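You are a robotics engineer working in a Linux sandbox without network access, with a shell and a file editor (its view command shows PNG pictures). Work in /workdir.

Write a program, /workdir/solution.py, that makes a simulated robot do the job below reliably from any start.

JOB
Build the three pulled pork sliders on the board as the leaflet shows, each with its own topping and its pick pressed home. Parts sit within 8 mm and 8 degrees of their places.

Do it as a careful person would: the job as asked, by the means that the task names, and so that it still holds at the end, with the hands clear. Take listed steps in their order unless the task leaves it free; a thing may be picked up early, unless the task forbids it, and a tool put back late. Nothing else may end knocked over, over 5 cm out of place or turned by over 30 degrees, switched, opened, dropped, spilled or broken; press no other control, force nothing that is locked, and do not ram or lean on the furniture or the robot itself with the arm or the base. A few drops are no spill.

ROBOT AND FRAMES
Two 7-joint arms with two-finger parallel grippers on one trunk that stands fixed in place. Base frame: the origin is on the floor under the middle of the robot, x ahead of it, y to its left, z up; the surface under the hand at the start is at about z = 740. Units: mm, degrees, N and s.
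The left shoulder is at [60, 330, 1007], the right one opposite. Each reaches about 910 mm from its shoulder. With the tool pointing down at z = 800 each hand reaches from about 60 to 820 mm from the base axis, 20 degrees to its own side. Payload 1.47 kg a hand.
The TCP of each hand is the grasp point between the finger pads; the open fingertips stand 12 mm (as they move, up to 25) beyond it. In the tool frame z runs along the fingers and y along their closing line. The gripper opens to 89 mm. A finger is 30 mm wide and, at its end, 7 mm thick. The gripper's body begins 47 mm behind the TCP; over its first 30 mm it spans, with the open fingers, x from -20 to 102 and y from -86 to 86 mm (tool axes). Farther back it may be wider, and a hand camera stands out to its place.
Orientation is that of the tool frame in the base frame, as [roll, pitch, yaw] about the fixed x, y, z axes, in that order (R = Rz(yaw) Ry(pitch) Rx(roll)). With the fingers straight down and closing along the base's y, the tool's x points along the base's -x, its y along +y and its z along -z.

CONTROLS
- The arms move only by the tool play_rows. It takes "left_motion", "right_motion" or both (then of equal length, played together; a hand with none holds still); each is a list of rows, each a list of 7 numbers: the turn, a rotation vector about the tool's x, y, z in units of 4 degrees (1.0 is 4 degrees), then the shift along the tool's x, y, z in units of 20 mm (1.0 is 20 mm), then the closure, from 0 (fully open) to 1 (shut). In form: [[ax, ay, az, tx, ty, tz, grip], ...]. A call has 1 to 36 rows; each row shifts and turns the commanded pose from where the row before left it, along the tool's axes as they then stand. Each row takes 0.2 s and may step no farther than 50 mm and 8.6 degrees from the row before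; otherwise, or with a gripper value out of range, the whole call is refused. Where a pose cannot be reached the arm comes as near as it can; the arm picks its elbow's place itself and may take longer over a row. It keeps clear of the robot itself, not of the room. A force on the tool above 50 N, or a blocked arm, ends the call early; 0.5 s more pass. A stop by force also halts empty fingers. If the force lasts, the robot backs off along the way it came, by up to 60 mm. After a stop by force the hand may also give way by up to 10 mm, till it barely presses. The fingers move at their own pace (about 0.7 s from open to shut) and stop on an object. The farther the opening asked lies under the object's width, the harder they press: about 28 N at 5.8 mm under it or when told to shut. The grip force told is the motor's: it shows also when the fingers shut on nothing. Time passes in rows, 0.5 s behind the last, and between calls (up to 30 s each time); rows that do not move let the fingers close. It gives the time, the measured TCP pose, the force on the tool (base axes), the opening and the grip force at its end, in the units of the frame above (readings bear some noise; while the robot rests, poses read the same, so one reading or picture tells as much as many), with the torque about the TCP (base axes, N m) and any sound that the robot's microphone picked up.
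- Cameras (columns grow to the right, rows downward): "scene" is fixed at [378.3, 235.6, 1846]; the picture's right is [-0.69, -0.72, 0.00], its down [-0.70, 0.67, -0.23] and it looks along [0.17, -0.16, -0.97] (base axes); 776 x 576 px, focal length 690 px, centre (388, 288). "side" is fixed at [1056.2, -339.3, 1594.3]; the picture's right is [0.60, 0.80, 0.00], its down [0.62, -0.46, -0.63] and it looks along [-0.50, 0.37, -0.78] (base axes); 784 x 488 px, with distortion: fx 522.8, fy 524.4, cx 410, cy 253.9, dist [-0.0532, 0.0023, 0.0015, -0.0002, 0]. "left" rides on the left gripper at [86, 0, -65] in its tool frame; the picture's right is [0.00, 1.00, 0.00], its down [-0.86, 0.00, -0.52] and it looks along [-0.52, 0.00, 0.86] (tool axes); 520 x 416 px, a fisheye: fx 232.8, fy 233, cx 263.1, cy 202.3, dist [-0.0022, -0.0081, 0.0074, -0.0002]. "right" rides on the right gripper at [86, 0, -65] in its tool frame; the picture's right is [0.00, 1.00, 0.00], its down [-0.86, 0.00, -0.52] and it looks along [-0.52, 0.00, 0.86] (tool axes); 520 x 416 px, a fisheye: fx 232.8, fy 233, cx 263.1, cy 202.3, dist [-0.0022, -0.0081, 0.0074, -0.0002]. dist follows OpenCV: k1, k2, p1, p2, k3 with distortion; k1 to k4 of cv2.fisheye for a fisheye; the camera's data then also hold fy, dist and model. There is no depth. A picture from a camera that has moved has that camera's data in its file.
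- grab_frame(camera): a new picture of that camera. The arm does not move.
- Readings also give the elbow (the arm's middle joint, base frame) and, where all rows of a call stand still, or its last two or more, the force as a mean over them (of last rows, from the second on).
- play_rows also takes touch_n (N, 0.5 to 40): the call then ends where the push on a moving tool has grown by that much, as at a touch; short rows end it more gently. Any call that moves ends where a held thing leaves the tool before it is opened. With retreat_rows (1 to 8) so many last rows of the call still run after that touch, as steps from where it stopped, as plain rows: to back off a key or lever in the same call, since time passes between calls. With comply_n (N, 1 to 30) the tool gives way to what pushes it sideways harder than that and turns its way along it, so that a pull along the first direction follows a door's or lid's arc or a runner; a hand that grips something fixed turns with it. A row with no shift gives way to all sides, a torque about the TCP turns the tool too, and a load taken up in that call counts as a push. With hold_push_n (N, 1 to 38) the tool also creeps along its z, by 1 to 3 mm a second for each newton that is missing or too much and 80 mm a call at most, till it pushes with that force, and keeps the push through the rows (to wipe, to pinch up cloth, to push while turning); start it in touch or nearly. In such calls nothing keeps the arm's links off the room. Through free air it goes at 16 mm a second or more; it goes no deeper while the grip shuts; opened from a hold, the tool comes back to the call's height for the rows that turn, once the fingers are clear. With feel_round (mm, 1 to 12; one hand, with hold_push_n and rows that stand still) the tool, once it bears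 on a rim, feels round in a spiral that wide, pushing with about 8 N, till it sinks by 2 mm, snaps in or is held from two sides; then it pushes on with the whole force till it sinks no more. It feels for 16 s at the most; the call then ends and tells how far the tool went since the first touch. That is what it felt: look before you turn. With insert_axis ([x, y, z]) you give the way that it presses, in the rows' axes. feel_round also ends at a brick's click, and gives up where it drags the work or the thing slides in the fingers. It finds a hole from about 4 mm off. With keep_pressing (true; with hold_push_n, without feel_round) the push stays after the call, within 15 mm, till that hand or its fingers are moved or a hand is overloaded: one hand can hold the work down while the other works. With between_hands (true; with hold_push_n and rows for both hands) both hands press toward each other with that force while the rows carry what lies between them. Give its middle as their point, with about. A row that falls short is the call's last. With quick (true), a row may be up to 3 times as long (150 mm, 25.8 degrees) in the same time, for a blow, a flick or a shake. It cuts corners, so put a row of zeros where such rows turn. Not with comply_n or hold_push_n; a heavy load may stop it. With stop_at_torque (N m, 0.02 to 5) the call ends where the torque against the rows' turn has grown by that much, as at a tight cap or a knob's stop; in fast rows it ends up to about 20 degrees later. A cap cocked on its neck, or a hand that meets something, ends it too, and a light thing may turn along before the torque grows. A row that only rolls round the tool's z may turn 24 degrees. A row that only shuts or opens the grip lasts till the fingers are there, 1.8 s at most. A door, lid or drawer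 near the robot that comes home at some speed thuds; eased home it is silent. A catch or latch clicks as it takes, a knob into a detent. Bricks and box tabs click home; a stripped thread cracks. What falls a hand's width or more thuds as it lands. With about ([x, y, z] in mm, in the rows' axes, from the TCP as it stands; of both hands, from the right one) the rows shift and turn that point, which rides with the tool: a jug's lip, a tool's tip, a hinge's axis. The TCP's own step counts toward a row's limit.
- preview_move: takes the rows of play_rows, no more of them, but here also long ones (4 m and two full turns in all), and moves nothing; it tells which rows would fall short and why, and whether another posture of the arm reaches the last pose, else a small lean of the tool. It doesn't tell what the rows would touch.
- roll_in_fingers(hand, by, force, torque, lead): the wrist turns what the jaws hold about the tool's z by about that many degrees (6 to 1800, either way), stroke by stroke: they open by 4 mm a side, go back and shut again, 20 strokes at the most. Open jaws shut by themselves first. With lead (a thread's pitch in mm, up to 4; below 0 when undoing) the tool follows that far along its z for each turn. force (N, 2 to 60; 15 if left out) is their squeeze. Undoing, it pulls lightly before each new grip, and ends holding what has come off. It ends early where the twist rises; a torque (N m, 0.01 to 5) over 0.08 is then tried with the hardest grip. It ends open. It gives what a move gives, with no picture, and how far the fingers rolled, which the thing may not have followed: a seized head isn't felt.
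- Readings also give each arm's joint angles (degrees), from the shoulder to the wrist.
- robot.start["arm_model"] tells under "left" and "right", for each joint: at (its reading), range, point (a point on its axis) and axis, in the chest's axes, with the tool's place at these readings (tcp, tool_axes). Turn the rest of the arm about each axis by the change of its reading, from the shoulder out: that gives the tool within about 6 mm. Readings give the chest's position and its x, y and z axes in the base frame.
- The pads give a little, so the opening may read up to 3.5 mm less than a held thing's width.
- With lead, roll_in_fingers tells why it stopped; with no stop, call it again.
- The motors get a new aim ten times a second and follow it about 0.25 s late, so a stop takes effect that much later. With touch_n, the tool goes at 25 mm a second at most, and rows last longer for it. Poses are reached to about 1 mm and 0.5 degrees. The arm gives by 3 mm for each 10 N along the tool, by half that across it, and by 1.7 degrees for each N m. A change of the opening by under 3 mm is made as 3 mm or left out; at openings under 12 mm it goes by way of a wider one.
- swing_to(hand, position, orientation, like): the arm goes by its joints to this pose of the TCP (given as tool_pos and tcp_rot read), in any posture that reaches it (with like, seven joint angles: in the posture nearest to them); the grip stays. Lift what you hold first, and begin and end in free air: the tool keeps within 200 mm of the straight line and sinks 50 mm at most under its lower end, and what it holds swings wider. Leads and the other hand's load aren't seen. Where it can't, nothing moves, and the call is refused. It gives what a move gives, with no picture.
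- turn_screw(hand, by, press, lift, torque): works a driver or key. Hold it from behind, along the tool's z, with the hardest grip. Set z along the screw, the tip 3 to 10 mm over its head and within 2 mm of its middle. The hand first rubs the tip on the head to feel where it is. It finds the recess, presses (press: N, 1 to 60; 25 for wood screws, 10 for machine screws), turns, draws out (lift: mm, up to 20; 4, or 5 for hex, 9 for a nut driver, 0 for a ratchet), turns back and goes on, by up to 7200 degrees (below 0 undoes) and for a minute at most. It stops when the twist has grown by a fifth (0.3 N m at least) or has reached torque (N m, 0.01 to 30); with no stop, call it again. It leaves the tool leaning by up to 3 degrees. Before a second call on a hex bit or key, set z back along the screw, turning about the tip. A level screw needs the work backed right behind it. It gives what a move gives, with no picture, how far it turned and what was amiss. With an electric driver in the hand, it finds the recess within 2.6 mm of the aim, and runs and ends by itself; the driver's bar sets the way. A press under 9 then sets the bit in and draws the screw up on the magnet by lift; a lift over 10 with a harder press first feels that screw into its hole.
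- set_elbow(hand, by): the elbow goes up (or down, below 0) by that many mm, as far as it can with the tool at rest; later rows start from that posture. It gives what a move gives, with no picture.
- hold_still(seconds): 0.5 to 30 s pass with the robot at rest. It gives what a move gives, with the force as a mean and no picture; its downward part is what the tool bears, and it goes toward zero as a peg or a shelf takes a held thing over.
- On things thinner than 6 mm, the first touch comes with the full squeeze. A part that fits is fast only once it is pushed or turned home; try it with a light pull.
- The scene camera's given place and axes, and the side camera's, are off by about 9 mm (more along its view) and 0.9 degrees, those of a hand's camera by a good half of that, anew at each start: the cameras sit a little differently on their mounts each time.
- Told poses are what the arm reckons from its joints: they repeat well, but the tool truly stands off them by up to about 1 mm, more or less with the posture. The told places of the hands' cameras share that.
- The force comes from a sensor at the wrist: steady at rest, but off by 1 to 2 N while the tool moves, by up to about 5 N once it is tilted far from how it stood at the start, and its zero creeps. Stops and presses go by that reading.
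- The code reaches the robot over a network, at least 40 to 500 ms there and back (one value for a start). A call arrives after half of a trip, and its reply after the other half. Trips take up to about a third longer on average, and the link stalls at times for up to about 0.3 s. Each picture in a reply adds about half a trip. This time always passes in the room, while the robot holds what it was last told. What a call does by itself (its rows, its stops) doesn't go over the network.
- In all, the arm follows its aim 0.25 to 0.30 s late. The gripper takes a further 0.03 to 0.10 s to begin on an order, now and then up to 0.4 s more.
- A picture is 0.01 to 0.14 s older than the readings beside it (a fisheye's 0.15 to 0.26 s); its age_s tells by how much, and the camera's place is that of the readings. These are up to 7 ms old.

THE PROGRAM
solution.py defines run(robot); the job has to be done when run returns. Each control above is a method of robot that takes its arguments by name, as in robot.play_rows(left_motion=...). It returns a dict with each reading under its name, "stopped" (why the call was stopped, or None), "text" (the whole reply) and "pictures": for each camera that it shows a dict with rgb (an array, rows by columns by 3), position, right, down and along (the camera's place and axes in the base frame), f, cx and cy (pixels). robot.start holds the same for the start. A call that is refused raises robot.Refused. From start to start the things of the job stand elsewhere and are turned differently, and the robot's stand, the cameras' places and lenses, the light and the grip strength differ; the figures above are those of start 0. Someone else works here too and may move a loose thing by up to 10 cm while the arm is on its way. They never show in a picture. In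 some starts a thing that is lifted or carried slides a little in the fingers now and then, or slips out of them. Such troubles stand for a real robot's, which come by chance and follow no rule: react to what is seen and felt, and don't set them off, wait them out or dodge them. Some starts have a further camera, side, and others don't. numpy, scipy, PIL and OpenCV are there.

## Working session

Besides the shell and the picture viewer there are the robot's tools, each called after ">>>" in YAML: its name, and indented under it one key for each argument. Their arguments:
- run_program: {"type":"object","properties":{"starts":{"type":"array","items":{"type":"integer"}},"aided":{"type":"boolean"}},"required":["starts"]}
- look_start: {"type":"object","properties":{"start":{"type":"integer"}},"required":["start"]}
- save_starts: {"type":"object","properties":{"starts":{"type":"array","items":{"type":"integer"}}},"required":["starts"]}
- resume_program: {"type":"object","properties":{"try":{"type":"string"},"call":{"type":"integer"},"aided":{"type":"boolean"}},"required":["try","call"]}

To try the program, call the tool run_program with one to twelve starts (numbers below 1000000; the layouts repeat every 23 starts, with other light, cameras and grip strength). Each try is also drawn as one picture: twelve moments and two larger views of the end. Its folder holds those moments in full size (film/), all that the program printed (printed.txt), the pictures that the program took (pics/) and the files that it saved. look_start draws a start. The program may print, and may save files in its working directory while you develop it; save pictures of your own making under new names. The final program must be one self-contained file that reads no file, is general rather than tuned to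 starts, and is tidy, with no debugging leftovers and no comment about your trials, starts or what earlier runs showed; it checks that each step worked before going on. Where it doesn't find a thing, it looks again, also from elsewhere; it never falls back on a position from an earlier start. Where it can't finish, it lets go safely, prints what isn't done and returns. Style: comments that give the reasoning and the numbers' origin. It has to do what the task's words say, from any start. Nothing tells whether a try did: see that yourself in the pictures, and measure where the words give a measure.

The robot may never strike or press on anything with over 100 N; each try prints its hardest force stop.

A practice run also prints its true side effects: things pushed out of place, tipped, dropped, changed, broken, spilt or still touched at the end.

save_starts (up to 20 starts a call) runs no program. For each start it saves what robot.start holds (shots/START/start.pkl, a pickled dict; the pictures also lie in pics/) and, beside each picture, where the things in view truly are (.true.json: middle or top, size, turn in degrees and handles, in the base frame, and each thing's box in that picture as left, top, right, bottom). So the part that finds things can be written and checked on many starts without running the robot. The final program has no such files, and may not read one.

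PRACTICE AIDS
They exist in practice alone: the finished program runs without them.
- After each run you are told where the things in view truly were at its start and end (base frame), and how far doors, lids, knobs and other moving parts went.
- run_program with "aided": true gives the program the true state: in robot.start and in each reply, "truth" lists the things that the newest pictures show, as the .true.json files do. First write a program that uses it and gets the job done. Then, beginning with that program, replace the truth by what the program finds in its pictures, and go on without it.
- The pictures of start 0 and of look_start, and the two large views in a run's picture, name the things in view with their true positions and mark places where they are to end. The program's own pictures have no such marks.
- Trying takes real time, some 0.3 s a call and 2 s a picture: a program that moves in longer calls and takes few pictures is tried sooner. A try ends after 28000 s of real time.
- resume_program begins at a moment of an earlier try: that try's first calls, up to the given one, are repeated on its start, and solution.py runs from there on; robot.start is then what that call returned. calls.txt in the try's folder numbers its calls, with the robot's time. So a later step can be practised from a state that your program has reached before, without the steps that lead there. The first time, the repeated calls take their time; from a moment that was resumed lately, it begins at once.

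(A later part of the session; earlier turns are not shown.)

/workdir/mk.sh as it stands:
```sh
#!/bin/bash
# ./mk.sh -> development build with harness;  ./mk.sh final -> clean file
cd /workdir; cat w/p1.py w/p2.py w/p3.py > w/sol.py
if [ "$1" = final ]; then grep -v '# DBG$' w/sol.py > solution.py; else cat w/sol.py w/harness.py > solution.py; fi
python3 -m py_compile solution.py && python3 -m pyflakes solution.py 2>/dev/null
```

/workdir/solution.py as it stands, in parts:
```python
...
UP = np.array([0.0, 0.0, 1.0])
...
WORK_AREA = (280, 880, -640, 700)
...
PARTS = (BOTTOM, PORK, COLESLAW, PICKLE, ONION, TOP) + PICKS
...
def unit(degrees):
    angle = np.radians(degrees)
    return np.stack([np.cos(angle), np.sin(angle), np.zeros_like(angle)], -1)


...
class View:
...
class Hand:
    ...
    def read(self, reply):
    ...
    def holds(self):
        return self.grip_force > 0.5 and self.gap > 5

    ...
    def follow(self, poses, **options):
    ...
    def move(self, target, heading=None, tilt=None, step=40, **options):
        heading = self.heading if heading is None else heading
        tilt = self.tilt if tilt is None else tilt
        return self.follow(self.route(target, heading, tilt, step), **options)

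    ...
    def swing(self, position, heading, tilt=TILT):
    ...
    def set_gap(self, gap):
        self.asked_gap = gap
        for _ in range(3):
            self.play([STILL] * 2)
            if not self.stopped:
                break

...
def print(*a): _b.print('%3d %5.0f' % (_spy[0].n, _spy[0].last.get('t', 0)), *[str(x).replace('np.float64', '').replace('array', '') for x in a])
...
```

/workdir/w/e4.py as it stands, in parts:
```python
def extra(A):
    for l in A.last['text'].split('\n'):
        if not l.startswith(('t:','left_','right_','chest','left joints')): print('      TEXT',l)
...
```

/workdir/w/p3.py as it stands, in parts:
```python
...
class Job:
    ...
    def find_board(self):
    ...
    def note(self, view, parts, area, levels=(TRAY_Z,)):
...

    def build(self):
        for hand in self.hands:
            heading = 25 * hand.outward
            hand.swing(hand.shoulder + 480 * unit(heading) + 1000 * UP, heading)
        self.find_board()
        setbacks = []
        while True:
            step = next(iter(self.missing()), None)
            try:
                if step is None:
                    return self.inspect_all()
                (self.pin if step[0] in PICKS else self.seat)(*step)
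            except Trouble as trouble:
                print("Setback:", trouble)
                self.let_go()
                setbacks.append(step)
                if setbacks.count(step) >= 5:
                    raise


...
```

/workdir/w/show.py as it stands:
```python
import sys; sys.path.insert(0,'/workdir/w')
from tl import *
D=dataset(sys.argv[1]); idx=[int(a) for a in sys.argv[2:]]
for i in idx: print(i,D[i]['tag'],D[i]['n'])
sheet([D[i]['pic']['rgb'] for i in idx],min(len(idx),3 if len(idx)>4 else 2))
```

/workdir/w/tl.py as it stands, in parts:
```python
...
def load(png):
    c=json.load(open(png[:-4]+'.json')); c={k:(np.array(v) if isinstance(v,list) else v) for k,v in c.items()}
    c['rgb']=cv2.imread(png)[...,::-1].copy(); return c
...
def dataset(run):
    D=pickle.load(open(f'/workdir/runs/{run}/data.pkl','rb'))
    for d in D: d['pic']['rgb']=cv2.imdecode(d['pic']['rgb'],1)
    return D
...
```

View /workdir/runs/015_start15/film.png

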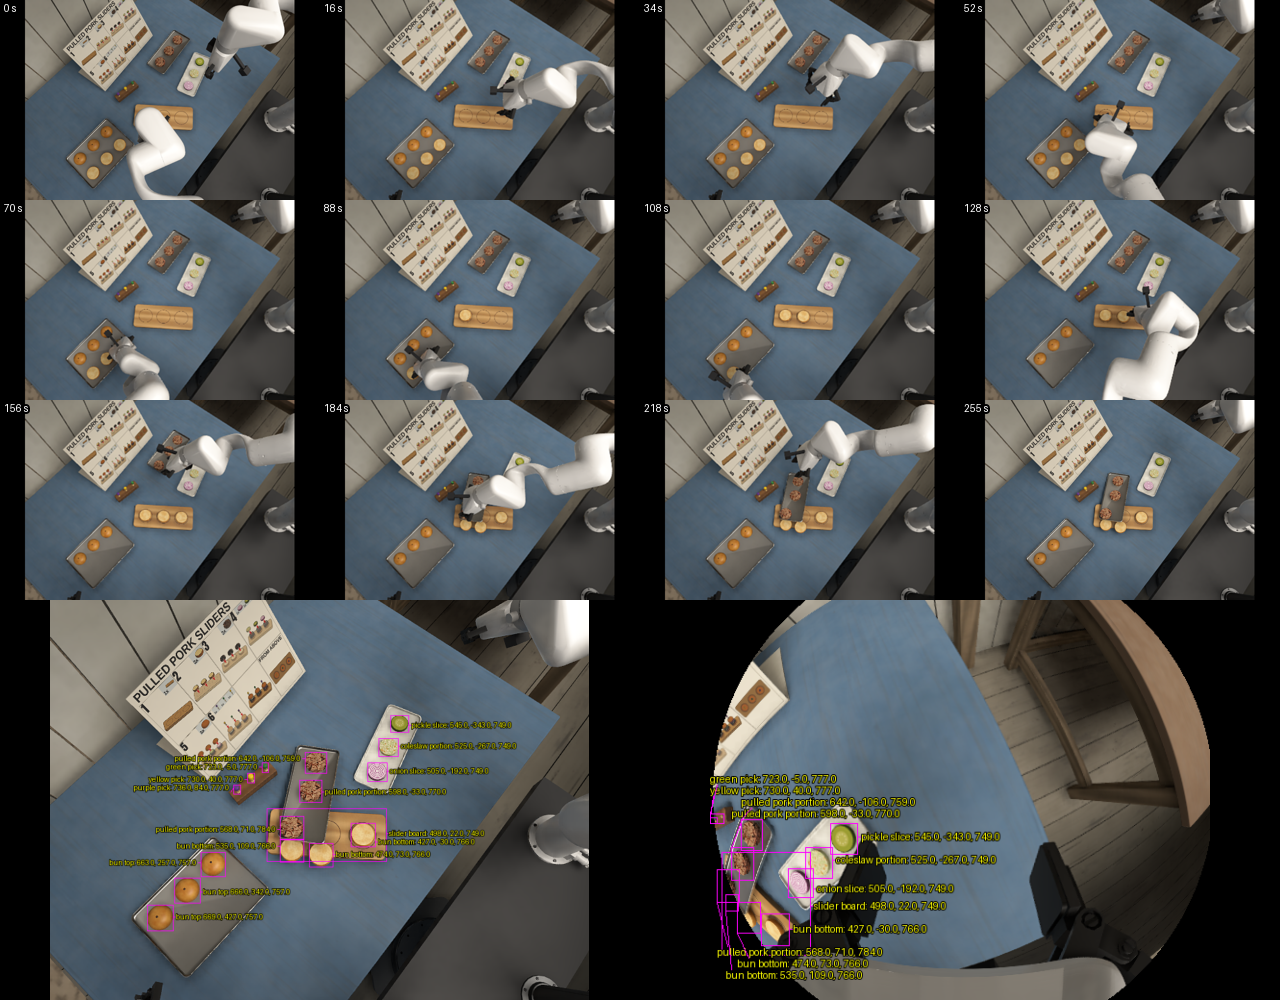

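```bash
cd /workdir; python3 - <<'E'
s=open('w/p3.py').read()
s=s.replace('''    def build(self):
        for hand in self.hands:
            heading = 25 * hand.outward
            hand.swing(hand.shoulder + 480 * unit(heading) + 1000 * UP, heading)
        self.find_board()
        setbacks = []
''','''    def prepare(self):
        for hand in self.hands:
            heading = 25 * hand.outward
            hand.swing(hand.shoulder + 480 * unit(heading) + 1000 * UP, heading)
        self.find_board()

    def build(self):
        self.prepare()
        setbacks = []
''')
open('w/p3.py','w').write(s)
E
cat > w/res.py <<'E'
# usage: res.py RUN CALL [extra.py]  -> solution.py that resumes with the job's state
import sys,pickle,base64,subprocess,numpy as np,os
run,call=sys.argv[1],int(sys.argv[2]); subprocess.run(['/workdir/mk.sh'])
D=pickle.load(open(f'/workdir/runs/{run}/data.pkl','rb')); past=[d for d in D if d['n']<=call]
S=pickle.load(open(f"/workdir/shots/{run.split('start')[1]}/start.pkl",'rb'))
known={}
st=dict(board=past[-1]['board'].tolist(),stacks=past[-1]['stacks'],mounts=[[d['mount'] for d in D if d['cam']==c and d['mount'] is not None][-1].tolist() for c in ('left','right')],model=S['arm_model'],chest=S['chest position'],call=call)
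open('/workdir/solution.py','a').write(f'''
import base64 as _64
_st = _pickle.loads(_64.b64decode({base64.b64encode(pickle.dumps(st))!r}))
def _extra(self): pass
def _prepare(self):
    self.robot.start = dict(self.robot.start, arm_model=_st['model']); self.robot.start['chest position'] = _st['chest']; _spy[0].n = _st['call']
    self.board = np.array(_st['board']); self.stacks = [[next(p for p in PARTS if p.name == n) for n in s] for s in _st['stacks']]
    for h, m in zip(self.hands, _st['mounts']):
        h.mount = np.array(m); h.asked_gap = h.gap - (1.5 if h.holds() else 0); h.parked = h.position[2] > 970
    self.note(View(self.robot.grab_frame(camera="scene")["pictures"]["scene"]), PARTS, WORK_AREA)
    _extra(self)
Job.prepare = _prepare
'''+(open(sys.argv[3]).read() if len(sys.argv)>3 else ''))
E
cat > w/x1.py <<'E'
def _extra(self):
    h = self.hands[1]; h.asked_gap = ASK; h.set_gap(ASK); print('grip', h.gap, h.grip_force)
    p = h.position.copy(); side = unit(h.heading + 90)
    h.move(p + 22 * UP)
    for k in range(14):
        ok = h.follow([(p + z * UP + s * side, h.axes) for s, z in ((25,22),(50,22),(75,22),(100,22),(125,60),(150,60),(125,60),(100,22),(75,22),(50,22),(25,22),(0,22))])
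        print(k, ok, h.gap, h.grip_force)
        if not h.holds(): break
    raise SystemExit
ASK = 41
E
grep -h -A1 'found pickle' runs/015_start11/printed.txt runs/015_start12/printed.txt; for s in 3 4 1; do echo -n "$s: "; grep -h -A1 'found .* pick ' runs/01[23]_start$s/printed.txt | grep grip | head -1; done;  for r in runs/015_start* runs/013_start{5,6,9,10}; do echo -n "$r $(grep -c 'slipped' $r/printed.txt) "; grep -h -A1 'found .* pick ' $r/printed.txt | grep grip | head -1 | cut -c10-30; echo; done | grep .
```

```text
152   227   found pickle [ 520.4 -341.4  744.9] on 744.0 miss 0.3 swell 1.2 support 1.00
154   230   grip 42.0 2.3 [0.  0.5 0.6]
--
184   269   found pickle [ 459.2 -271.9  745.5] on 744.0 miss 0.7 swell 1.2 support 1.00
186   273   grip 41.6 2.0 [-0.5  0.3  0.4]
--
198   293   found pickle [524.6 -16.7 740.9] on 740.0 miss 0.3 swell -1.1 support 1.00
200   298   grip 41.6 2.3 [-0.8 -0.2  0.2]
3: 252   375   grip 13.6 27.9 [0.4 0.4 0.3]
4: 246   426   grip 14.1 27.8 [ 0.2 -0.6  0.3]
1: 255   401   grip 14.1 27.7 [ 0.2 -0.3  0.9]
runs/015_start11 0    grip 13.9 27.8 [-0
runs/015_start12 2    grip 14.0 26.4 [-1
runs/015_start13 4 
runs/015_start14 0    grip 13.7 28.1 [ 0
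runs/015_start15 1 
runs/015_start16 0    grip 13.9 28.1 [ 0
runs/015_start17 0    grip 14.0 20.8 [-0
runs/015_start18 0    grip 14.1 27.5 [0.
runs/015_start19 0    grip 14.0 27.1 [-0
runs/015_start20 0    grip 14.1 28.1 [ 0
runs/015_start7 1    grip 13.9 28.0 [0.
runs/015_start8 2    grip 13.6 28.2 [0.
runs/013_start5 0    grip 13.7 28.2 [ 0
runs/013_start6 0    grip 14.0 27.7 [ 0
runs/013_start9 0    grip 13.9 22.5 [-0
runs/013_start10 0    grip 13.6 28.1 [ 0
```

```bash
cd /workdir; python3 w/res.py 015_start11 154 w/x1.py; sed -i 's/    raise SystemExit/    raise Trouble("end")/' w/x1.py; python3 w/res.py 015_start11 154 w/x1.py
```

```text
(no output)
```

>>> resume_program:
  try: "015_start11"
  call: 154
  aided: true

```text
start 11: the program ran to its end; ended at 291 s after 19 calls; force stops 0; side effects: ws topping1 is still touched; picture: runs/016_start11/film.png
truly, at the start (base frame, mm): slider board middle [542.0, 42.0, 749.0], turned -150.0 degrees; bun bottom middle [620.0, 510.0, 752.0], turned -109.0 degrees; pulled pork portion middle [701.0, -173.0, 753.0], turned -86.0 degrees; coleslaw portion middle [511.0, -265.0, 749.0], turned -84.0 degrees; bun top middle [709.0, 479.0, 757.0], turned -109.0 degrees; bun bottom middle [592.0, 430.0, 752.0], turned -109.0 degrees; pulled pork portion middle [706.0, -258.0, 753.0], turned -86.0 degrees; pickle slice middle [520.0, -343.0, 749.0], turned -84.0 degrees; bun top middle [681.0, 399.0, 757.0], turned -109.0 degrees; bun bottom middle [564.0, 350.0, 752.0], turned -109.0 degrees; pulled pork portion middle [712.0, -343.0, 753.0], turned -86.0 degrees; onion slice middle [502.0, -187.0, 749.0], turned -84.0 degrees; bun top middle [653.0, 319.0, 757.0], turned -109.0 degrees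; yellow pick middle [739.0, 91.0, 777.0], turned -85.0 degrees; green pick middle [743.0, 46.0, 777.0], turned -85.0 degrees; purple pick middle [735.0, 136.0, 777.0], turned -85.0 degrees
truly, at the end (base frame, mm): slider board middle [542.0, 42.0, 749.0], turned -150.0 degrees; bun bottom middle [465.0, -1.0, 766.0], turned -167.0 degrees; pulled pork portion middle [620.0, 87.0, 783.0], turned -64.0 degrees; coleslaw portion middle [618.0, 88.0, 797.0], turned -56.0 degrees; bun top middle [709.0, 479.0, 757.0], turned -109.0 degrees; bun bottom middle [541.0, 42.0, 766.0], turned -149.0 degrees; pulled pork portion middle [542.0, 43.0, 783.0], turned -55.0 degrees; pickle slice middle [498.0, -534.0, 953.0], turned -107.0 degrees; bun top middle [681.0, 399.0, 757.0], turned -109.0 degrees; bun bottom middle [618.0, 87.0, 766.0], turned -135.0 degrees; pulled pork portion middle [465.0, -2.0, 783.0], turned -45.0 degrees; onion slice middle [502.0, -187.0, 749.0], turned -84.0 degrees; bun top middle [653.0, 319.0, 757.0], turned -109.0 degrees; yellow pick middle [739.0, 91.0, 777.0], turned -85.0 degrees; green pick middle [743.0, 46.0, 777.0], turned -85.0 degrees; purple pick middle [735.0, 136.0, 777.0], turned -85.0 degrees
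                                                                                                                                                                                                                                                                                                                                                                                                                                                                                                                                                                                                                                                                                                                                                                                                                                                                                                                                                                                                                                                                                                                                                                                                                                                                                                                                                                                                                                                                                                                                                                                                                                                                                                                                                                                                                                                                                                                                                                                                                                                                                                                                                                                                                                                                                                                                                                                                                                                                                                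                                                                                                  .
```

```bash
cd /workdir; cut -c1-150 runs/016_start11/printed.txt | head -30; python3 w/res.py 015_start12 186 w/x1.py
```

```text
156   234 grip 42.0 2.1
158   238 0 True 42.0 2.2
159   242 1 True 42.0 2.5
160   246 2 True 42.0 2.2
161   249 3 True 42.0 2.3
162   253 4 True 42.0 2.1
163   257 5 True 42.0 2.4
164   260 6 True 42.0 2.0
165   264 7 True 42.0 1.6
166   268 8 True 42.0 1.9
167   272 9 True 42.0 2.3
168   276 10 True 42.0 1.6
169   279 11 True 42.0 1.8
170   283 12 True 42.0 1.8
171   287 13 True 42.0 2.2
171   287 Stopped because end.
171   287 Not done: pickle on slider 2, onion on slider 3, bun top on slider 1, bun top on slider 2, bun top on slider 3, yellow pick on slider 1, gre
173   291 mounts [[3.33, 1.38, -7.88, -0.05, -0.11, -0.18], [0.19, -4.96, 3.85, 0.24, 0.12, -0.14]]
                                                                                                                                                      
```

>>> resume_program:
  try: "015_start12"
  call: 186
  aided: true

```text
start 12: the program ran to its end; ended at 285 s after 6 calls; force stops 0; side effects: none; picture: runs/017_start12/film.png
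truly, at the start (base frame, mm): slider board middle [559.0, 111.0, 749.0], turned -156.0 degrees; bun bottom middle [548.0, 463.0, 752.0], turned -68.0 degrees; pulled pork portion middle [667.0, -151.0, 753.0], turned -83.0 degrees; coleslaw portion middle [453.0, -193.0, 749.0], turned -85.0 degrees; bun top middle [635.0, 499.0, 757.0], turned -68.0 degrees; bun bottom middle [580.0, 385.0, 752.0], turned -68.0 degrees; pulled pork portion middle [678.0, -235.0, 753.0], turned -83.0 degrees; pickle slice middle [459.0, -271.0, 749.0], turned -85.0 degrees; bun top middle [667.0, 420.0, 757.0], turned -68.0 degrees; bun bottom middle [612.0, 306.0, 752.0], turned -68.0 degrees; pulled pork portion middle [689.0, -319.0, 753.0], turned -83.0 degrees; onion slice middle [447.0, -116.0, 749.0], turned -85.0 degrees; bun top middle [699.0, 341.0, 757.0], turned -68.0 degrees; yellow pick middle [768.0, 14.0, 777.0], turned -98.0 degrees; green pick middle [761.0, -30.0, 777.0], turned -98.0 degrees; purple pick middle [774.0, 59.0, 777.0], turned -98.0 degrees
truly, at the end (base frame, mm): slider board middle [559.0, 111.0, 749.0], turned -156.0 degrees; bun bottom middle [477.0, 75.0, 766.0], turned -114.0 degrees; pulled pork portion middle [641.0, 146.0, 783.0], turned -92.0 degrees; coleslaw portion middle [640.0, 147.0, 797.0], turned -63.0 degrees; bun top middle [635.0, 499.0, 757.0], turned -68.0 degrees; bun bottom middle [559.0, 111.0, 766.0], turned -83.0 degrees; pulled pork portion middle [559.0, 110.0, 783.0], turned -51.0 degrees; pickle slice middle [456.0, -241.0, 749.0], turned -85.0 degrees; bun top middle [667.0, 420.0, 757.0], turned -68.0 degrees; bun bottom middle [638.0, 147.0, 766.0], turned -82.0 degrees; pulled pork portion middle [478.0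, 75.0, 783.0], turned -40.0 degrees; onion slice middle [447.0, -116.0, 749.0], turned -85.0 degrees; bun top middle [699.0, 341.0, 757.0], turned -68.0 degrees; yellow pick middle [768.0, 14.0, 777.0], turned -98.0 degrees; green pick middle [761.0, -30.0, 777.0], turned -98.0 degrees; purple pick middle [774.0, 59.0, 777.0], turned -98.0 degrees
                                                                                                                                                                                                                                                                                                                                                                                                                                                                                                                                                                                                                                                                                                                                                                                                                                                                                                                                                                                                                                                                                                                                                                                                                                                                                                                                                                                                                                                                                                                                                                                                                                                                                                                                                                                                                                                                                                                                                                                                                                                                                                                                 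                                                                                                                                                                                                                                                                                                                                                                                                                                                                 .
```

```bash
cd /workdir; cut -c1-150 runs/017_start12/printed.txt | head -30
```

```text
188   277 grip 41.6 2.0
190   281    >> stopped in row 15 (right hand): the held thing left the tool; the commanded (40.8, 0.0, [455.8, -274.1, 796.4])
190   281 0 False 40.8 0.0
190   281 Stopped because end.
190   281 Not done: pickle on slider 2, onion on slider 3, bun top on slider 1, bun top on slider 2, bun top on slider 3, yellow pick on slider 1, gre
192   285 mounts [[-2.05, -5.46, 7.47, 0.63, 0.25, 0.08], [7.84, 0.47, -9.43, 0.42, 0.01, -0.24]]
                                                                                                                                                      
```

```bash
cd /workdir; sed -i 's/^ASK = 41/ASK = 34/' w/x1.py; python3 w/res.py 015_start12 186 w/x1.py
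```

```text
(no output)
```

>>> resume_program:
  try: "015_start12"
  call: 186
  aided: true

```text
start 12: the program ran to its end; ended at 335 s after 19 calls; force stops 0; side effects: ws topping1 is still touched; picture: runs/018_start12/film.png
truly, at the start (base frame, mm): slider board middle [559.0, 111.0, 749.0], turned -156.0 degrees; bun bottom middle [548.0, 463.0, 752.0], turned -68.0 degrees; pulled pork portion middle [667.0, -151.0, 753.0], turned -83.0 degrees; coleslaw portion middle [453.0, -193.0, 749.0], turned -85.0 degrees; bun top middle [635.0, 499.0, 757.0], turned -68.0 degrees; bun bottom middle [580.0, 385.0, 752.0], turned -68.0 degrees; pulled pork portion middle [678.0, -235.0, 753.0], turned -83.0 degrees; pickle slice middle [459.0, -271.0, 749.0], turned -85.0 degrees; bun top middle [667.0, 420.0, 757.0], turned -68.0 degrees; bun bottom middle [612.0, 306.0, 752.0], turned -68.0 degrees; pulled pork portion middle [689.0, -319.0, 753.0], turned -83.0 degrees; onion slice middle [447.0, -116.0, 749.0], turned -85.0 degrees; bun top middle [699.0, 341.0, 757.0], turned -68.0 degrees; yellow pick middle [768.0, 14.0, 777.0], turned -98.0 degrees; green pick middle [761.0, -30.0, 777.0], turned -98.0 degrees; purple pick middle [774.0, 59.0, 777.0], turned -98.0 degrees
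truly, at the end (base frame, mm): slider board middle [559.0, 111.0, 749.0], turned -156.0 degrees; bun bottom middle [477.0, 75.0, 766.0], turned -114.0 degrees; pulled pork portion middle [641.0, 146.0, 783.0], turned -92.0 degrees; coleslaw portion middle [640.0, 147.0, 797.0], turned -63.0 degrees; bun top middle [635.0, 499.0, 757.0], turned -68.0 degrees; bun bottom middle [559.0, 111.0, 766.0], turned -83.0 degrees; pulled pork portion middle [559.0, 110.0, 783.0], turned -51.0 degrees; pickle slice middle [503.0, -537.0, 951.0], turned -118.0 degrees; bun top middle [667.0, 420.0, 757.0], turned -68.0 degrees; bun bottom middle [638.0, 147.0, 766.0], turned -82.0 degrees; pulled pork portion middle [478.0, 75.0, 783.0], turned -40.0 degrees; onion slice middle [447.0, -116.0, 749.0], turned -85.0 degrees; bun top middle [699.0, 341.0, 757.0], turned -68.0 degrees; yellow pick middle [768.0, 14.0, 777.0], turned -98.0 degrees; green pick middle [761.0, -30.0, 777.0], turned -98.0 degrees; purple pick middle [774.0, 59.0, 777.0], turned -98.0 degrees
                                                                                                                                                                                                                                                                                                                                                                                                                                                                                                                                                                                                                                                                                                                                                                                                                                                                                                                                                                                                                                                                                                                                                                                                                                                                                                                                                                             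                                                                                                                                                                                                                                                                                                                                                                                                                                                                                                                                                                                                                                                                                                                                                                                                                                                                                                                                                                                                                                                                                                                                                                                                                     .
```

```bash
cd /workdir; cut -c1-150 runs/018_start12/printed.txt | head -8; awk '$1>=138 && $1<=260' runs/015_start13/printed.txt | cut -c1-140 | grep -v 'below\|grip\|  held ('
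```

```text
188   278 grip 37.2 6.5
190   282 0 True 37.2 6.7
191   286 1 True 37.2 6.7
192   290 2 True 37.2 6.4
193   293 3 True 37.2 6.8
194   297 4 True 37.2 6.8
195   301 5 True 37.2 6.6
196   304 6 True 37.2 6.8
139   212    >> stopped in row 11 (right hand): the held thing left the tool; the commanded (45.6, 0.1, [559.9, -48.5, 794.8])
139   212 Setback: the coleslaw slipped out of the fingers
144   217    ~ AT coleslaw portion [559.0, -90.0, 752.0] tilt 17 pic 39
149   222   found coleslaw [557.9 -90.2 744.6] on 740.0 miss 0.6 swell 0.4 support 0.98
150   225    >> stopped in row 10 (right hand): the force on the tool changed by as much as (63.6, 0.0, [555.5, -91.8, 775.5])
150   225 Setback: the fingers met something beside the coleslaw
157   232   found coleslaw [558.  -90.4 742.3] on 740.0 miss 0.3 swell 0.1 support 1.00
161   239    ~ held coleslaw portion [552.0, 70.0, 815.0] tilt 20 pic 44
161   239    ~ AT pickle slice [534.0, -303.0, 749.0] tilt 0 pic 44
161   239    ~ AT onion slice [525.0, -147.0, 749.0] tilt 0 pic 44
168   247    ~ AT coleslaw portion [605.0, 106.0, 797.0] tilt 0 pic 45
168   247   inspect 0 coleslaw [ 3.4 -0.4] swell 0.2 support 1.00
173   254   found pickle [ 533.  -303.9  745.2] on 744.0 miss 0.1 swell 1.0 support 1.00
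176   261    >> stopped in row 18 (right hand): the held thing left the tool; the commanded (40.8, 0.0, [469.3, 36.9, 833.6])
176   261 Setback: the pickle slipped out of the fingers
182   273    ~ AT pickle slice [473.0, 41.0, 779.0] tilt 53 pic 48
185   276   found pickle [479.4  40.3 790.9] on 758.0 miss 0.1 swell -3.0 support 0.58
187   280   settling 41.6 0.3
189   283 Setback: the pickle slipped out of the fingers
192   286    >> left hand out of reach, approached as far as the arm can: row 1 (row 1: the
199   297 Setback: the hand does not get over the pickle
206   307    ~ AT bun bottom [438.0, 172.0, 748.0] tilt 0 pic 52
206   307    ~ AT bun bottom [523.0, 117.0, 766.0] tilt 0 pic 52
206   307    ~ AT pulled pork portion [525.0, 119.0, 783.0] tilt 0 pic 52
206   307    ~ AT pickle slice [472.0, 44.0, 763.0] tilt 0 pic 52
206   307    ~ AT pulled pork portion [427.0, 102.0, 767.0] tilt 0 pic 52
211   316   found pickle [473.4  44.4 761.9] on 758.0 miss 0.2 swell 0.1 support 1.00
215   322    ~ held pickle slice [455.0, 94.0, 820.0] tilt 1 pic 55
215   322   site in doubt [ 517.6   80.3 -162.2]
218   325    ~ held pickle slice [473.0, 103.0, 890.0] tilt 0 pic 56
218   325 Setback: the bun bottom of slider 2 is not in its place
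232   345   found bun bottom [439.5 171.8 739.9] on 740.0 miss 0.0 swell 0.1 support 1.00
236   354    ~ held bun bottom [458.0, 62.0, 824.0] tilt 0 pic 60
238   357 Setback: the bun bottom did not get to its place
240   362    >> stopped in row 6 (left hand): the force on the tool changed by as much as w (50.8, 2.4, [439.5, 176.4, 774.3])
247   372    ~ AT bun bottom [442.0, 172.0, 748.0] tilt 0 pic 61
247   372    ~ AT bun bottom [523.0, 117.0, 763.0] tilt 0 pic 61
247   372    ~ AT pulled pork portion [524.0, 120.0, 777.0] tilt 0 pic 61
247   372    ~ AT pulled pork portion [423.0, 104.0, 767.0] tilt 0 pic 61
250   376   found bun bottom [443.2 172.4 740.3] on 740.0 miss 0.0 swell 0.2 support 1.00
254   386    ~ held bun bottom [458.0, 64.0, 825.0] tilt 0 pic 63
256   389 Setback: the bun bottom did not get to its place
258   394    >> stopped in row 5 (left hand): the force on the tool changed by as much as w (50.8, 1.9, [442.7, 177.0, 775.7])
```

```bash
cd /workdir; sed -n '189,206p' runs/015_start13/calls.txt | tr '\n' ';'; python3 w/show.py 015_start13 48 49 50 51 52 53; python3 - <<'E'
import sys; sys.path.insert(0,'/workdir/w')
from tl import *
D=dataset('015_start13')
for i in range(47,54):
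    d=D[i]; a=d['state']['axes']; print(i,d['cam'],d['n'],d['state']['position'],np.degrees(np.arctan2(a[0,1],-a[1,1])))
E
awk '$1>=110 && $1<=140' runs/015_start16/printed.txt | cut -c1-140
```

```text
189 283.1 s play_rows;190 284.3 s play_rows;191 285.5 s play_rows;192 286.4 s play_rows;193 288.8 s play_rows;194 290.0 s play_rows;195 290.1 s grab_frame;196 292.0 s play_rows;197 292.1 s grab_frame;198 295.1 s play_rows;199 297.2 s play_rows;200 299.1 s play_rows;201 300.7 s play_rows;202 301.7 s play_rows;203 302.9 s play_rows;204 306.1 s swing_to;205 307.1 s play_rows;206 307.2 s grab_frame;48 ['look', 'look_down', 'sight', 'fetch'] 182
49 ['look', 'sight', 'fetch', 'seat'] 185
50 ['look', 'look_down', 'sight', 'fetch'] 195
51 ['look', 'look_down', 'sight', 'fetch'] 197
52 ['surveys', 'candidates', 'fetch', 'seat'] 206
53 ['look', 'look_down', 'sight', 'fetch'] 208
47 right 173 [ 532.1 -303.7  792.7] 3.099999999999996
48 left 182 [419.2  74.4 914.2] -35.39999969538165
49 left 185 [476.1  42.6 866.4] -34.80000243696906
50 left 195 [406.5 138.3 915. ] -28.750000038077207
51 left 197 [426.7  79.4 914.5] -34.29909203735754
115   190    ~ AT pulled pork portion [524.0, 121.0, 783.0] tilt 0 pic 32
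115   190   inspect 1 pulled pork [-0.4 -3. ] swell 0.0 support 0.69
120   196   found pulled pork [ 719.5 -286.3  743.6] on 744.0 miss 0.3 swell -0.1 support 0.90
122   201   grip 52.8 3.1 [-0.1  0.5  0.7]
123   207 Setback: the pulled pork did not get to its place
135   226   found pulled pork [ 719.6 -287.2  743.4] on 744.0 miss 0.3 swell -0.0 support 0.92
137   230   grip 52.8 2.9 [-0.3  0.2  0.1]
139   236    ~ held pulled pork portion [399.0, 50.0, 796.0] tilt 1 pic 37
139   236   below (([1. , 0.4]), (-0.6), (1.0))
139   236   held (([-0.1,  1. ,  0. ]), (-0.9), (0.88)) 52.8 3.1Traceback (most recent call last):
  File "<stdin>", line 5, in <module>
TypeError: 'NoneType' object is not subscriptable
```

View /workdir/w/a.png

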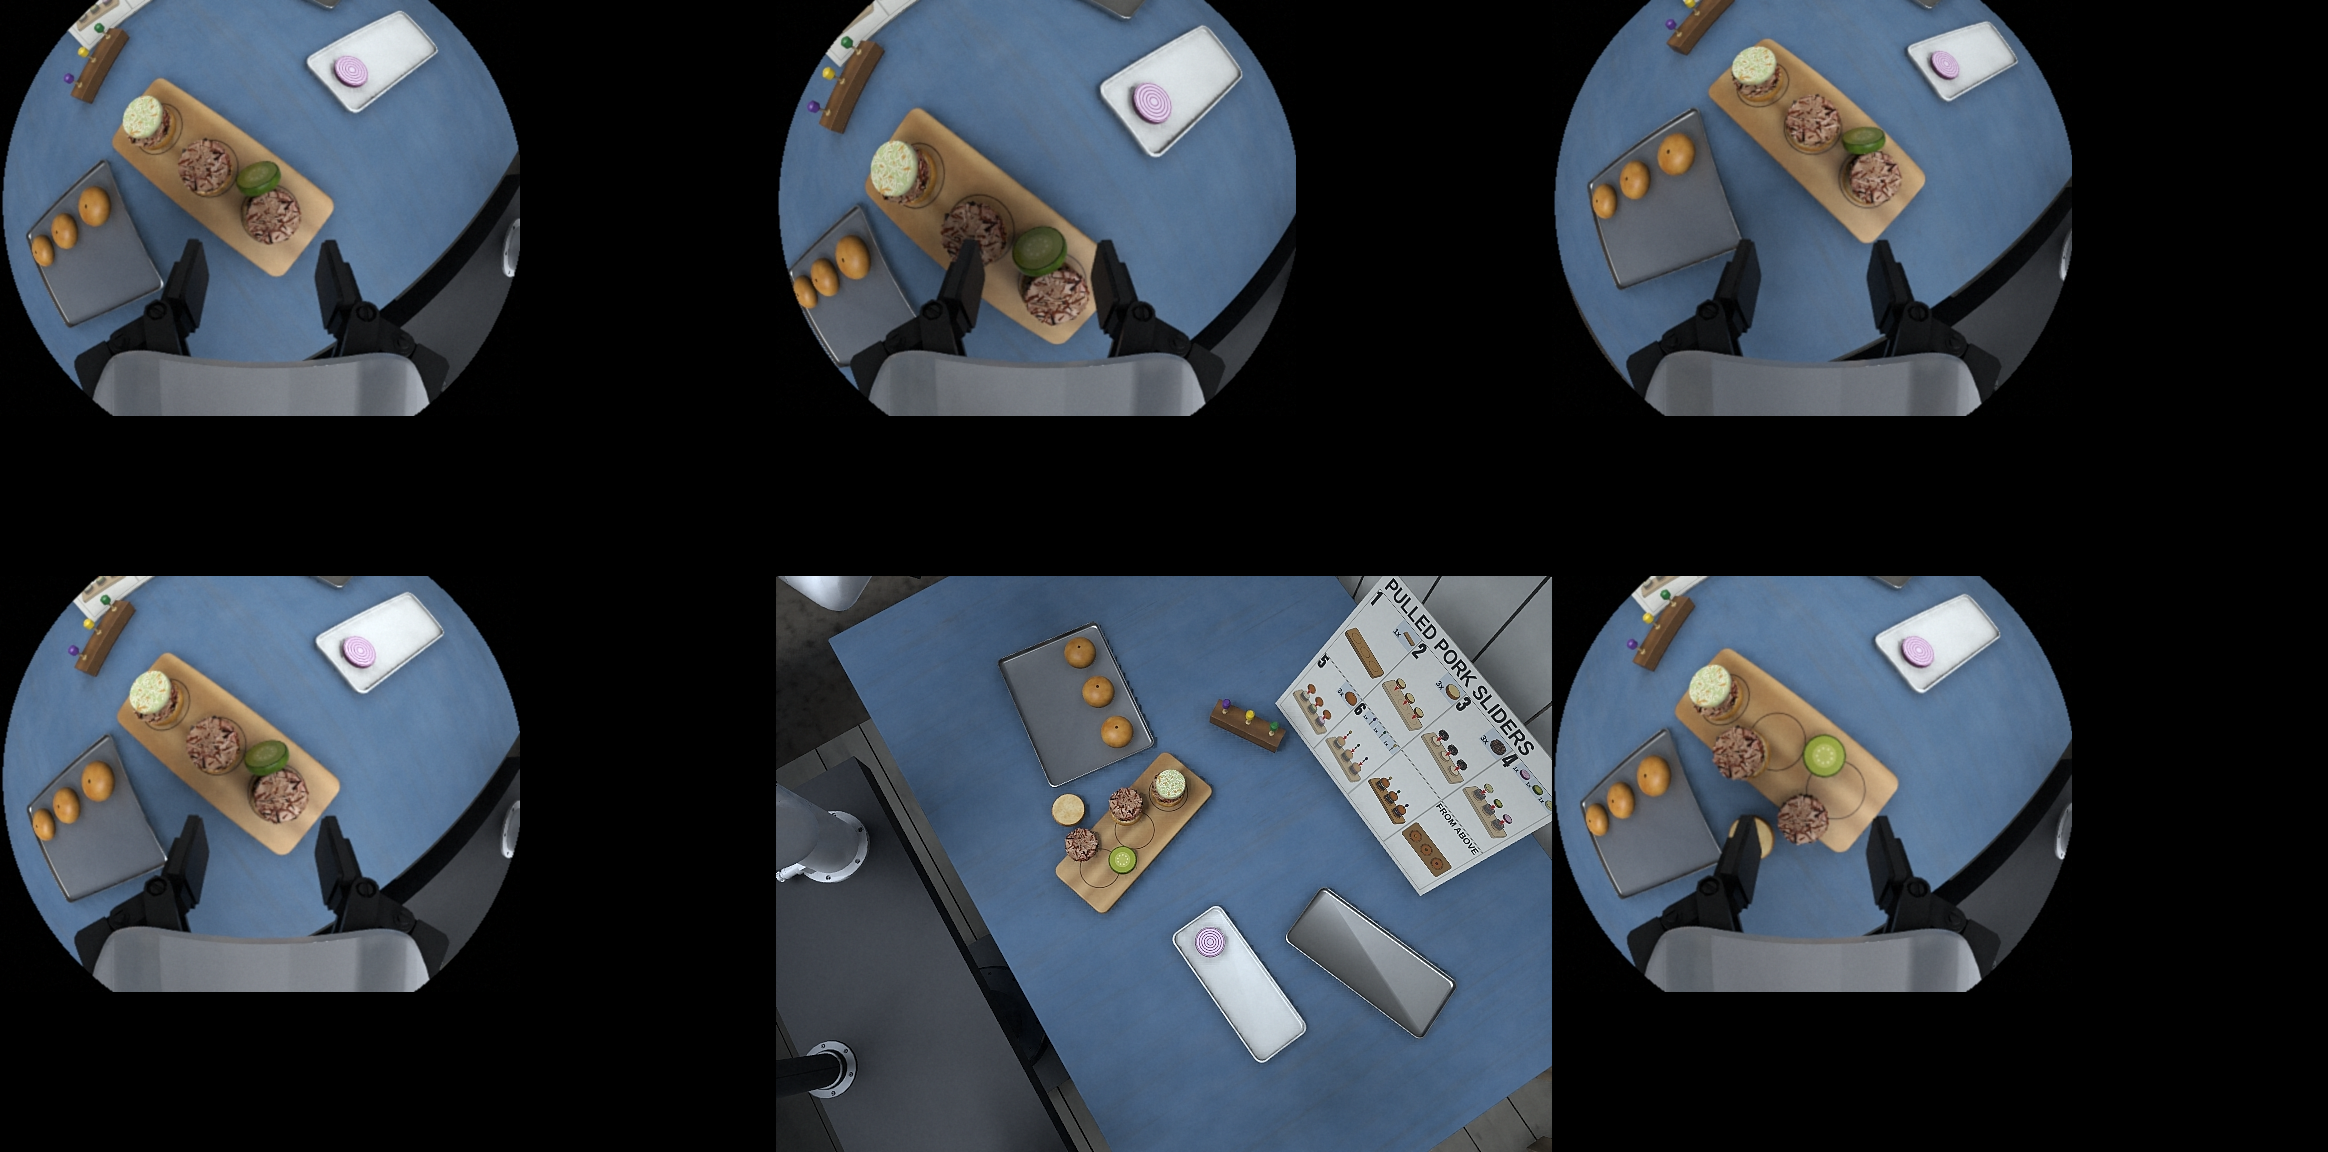

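```bash
cd /workdir; cat > solution.py <<'E'
def run(robot):
    print(robot.start['text'][:1500])
    r=robot.grab_frame(camera='left')
    for t in r['truth']: print(t['name'],t['centre'],t['tilt'])
    print(' '*1000+'.')
E
```

```text
(no output)
```

>>> resume_program:
  try: "015_start13"
  call: 199
  aided: true

```text
start 13: the program ran to its end; ended at 297 s after 1 calls; force stops 0; side effects: ws board is still touched; picture: runs/019_start13/film.png
truly, at the start (base frame, mm): slider board middle [517.0, 80.0, 749.0], turned -162.0 degrees; bun bottom middle [512.0, 433.0, 752.0], turned -97.0 degrees; pulled pork portion middle [702.0, -231.0, 753.0], turned -69.0 degrees; coleslaw portion middle [527.0, -232.0, 749.0], turned -86.0 degrees; bun top middle [605.0, 421.0, 757.0], turned -97.0 degrees; bun bottom middle [501.0, 348.0, 752.0], turned -97.0 degrees; pulled pork portion middle [732.0, -311.0, 753.0], turned -69.0 degrees; pickle slice middle [533.0, -310.0, 749.0], turned -86.0 degrees; bun top middle [594.0, 337.0, 757.0], turned -97.0 degrees; bun bottom middle [490.0, 264.0, 752.0], turned -97.0 degrees; pulled pork portion middle [763.0, -390.0, 753.0], turned -69.0 degrees; onion slice middle [522.0, -154.0, 749.0], turned -86.0 degrees; bun top middle [584.0, 252.0, 757.0], turned -97.0 degrees; yellow pick middle [784.0, 140.0, 777.0], turned -59.0 degrees; green pick middle [808.0, 102.0, 777.0], turned -59.0 degrees; purple pick middle [761.0, 179.0, 777.0], turned -59.0 degrees
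truly, at the end (base frame, mm): slider board middle [517.0, 80.0, 749.0], turned -162.0 degrees; bun bottom middle [438.0, 172.0, 748.0], turned -162.0 degrees; pulled pork portion middle [602.0, 109.0, 783.0], turned -40.0 degrees; coleslaw portion middle [605.0, 106.0, 797.0], turned -27.0 degrees; bun top middle [605.0, 421.0, 757.0], turned -97.0 degrees; bun bottom middle [523.0, 117.0, 766.0], turned -125.0 degrees; pulled pork portion middle [525.0, 119.0, 783.0], turned -25.0 degrees; pickle slice middle [472.0, 44.0, 763.0], turned -24.0 degrees; bun top middle [594.0, 337.0, 757.0], turned -97.0 degrees; bun bottom middle [601.0, 108.0, 766.0], turned -111.0 degrees; pulled pork portion middle [427.0, 102.0, 767.0], turned -31.0 degrees; onion slice middle [525.0, -147.0, 749.0], turned -87.0 degrees; bun top middle [584.0, 252.0, 757.0], turned -97.0 degrees; yellow pick middle [784.0, 140.0, 777.0], turned -59.0 degrees; green pick middle [808.0, 102.0, 777.0], turned -59.0 degrees; purple pick middle [761.0, 179.0, 777.0], turned -59.0 degrees
t: 297.2
left_tool_pos: [476.9, 35.4, 783.4]
left_tcp_rot: [-180.0, -30.3, -80.5]
left_wrist_force: [-2.2, 3.8, 16.6]
left_moment: [0.01, 0.07, -0.06]
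left_finger_gap: 62.4
left_finger_force: 9.9
left_joint angles: [80.6, 31.3, -53.1, 128.1, 86.1, 44.8, -116.7]
left_elbow: [131.2, 159.9, 1241.0]
right_tool_pos: [495.1, -533.3, 980.7]
right_tcp_rot: [-179.9, -30.1, -25.0]
right_wrist_force: [0.3, 0.3, -0.8]
right_moment: [-0.06, -0.01, -0.04]
right_finger_gap: 73.6
right_finger_force: 0.0
right_joint angles: [3.0, -17.5, -28.4, 142.6, -18.7, 23.6, 13.6]
right_elbow: [17.0, -357.0, 1300.1]
left joints allow a turn about the tool's z of: [60.0, -290.0]
chest position: [-0.3, -0.0, 1007.0]
chest axes: [[1.0, 0.0, 0.0003], [0.0, 1.0, 0.0], [-0.0003, 0.0, 1.0]]
slider board [517.0, 80.0, 749.0] 0
bun bottom [438.0, 172.0, 748.0] 0
pulled pork portion [602.0, 109.0, 783.0] 0
coleslaw portion [605.0, 106.0, 797.0] 0
bun top [605.0, 421.0, 757.0] 0
bun bottom [523.0, 117.0, 766.0] 0
pulled pork portion [525.0, 119.0, 783.0] 0
pickle slice [472.0, 44.0, 763.0] 0
bun top [594.0, 337.0, 757.0] 0
bun bottom [601.0, 108.0, 766.0] 0
pulled pork portion [427.0, 102.0, 767.0] 0
onion slice [525.0, -147.0, 749.0] 0
bun top [584.0, 252.0, 757.0] 0
yellow pick [784.0, 140.0, 777.0] 0
green pick [808.0, 102.0, 777.0] 0
purple pick [761.0, 179.0, 777.0] 0
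                                                                                                                                                                                                                                                                                                                                                                                                                                                                                                                                                                                                                                                                                                                                                                                                                                                                                                                                                                                                                                        .
```

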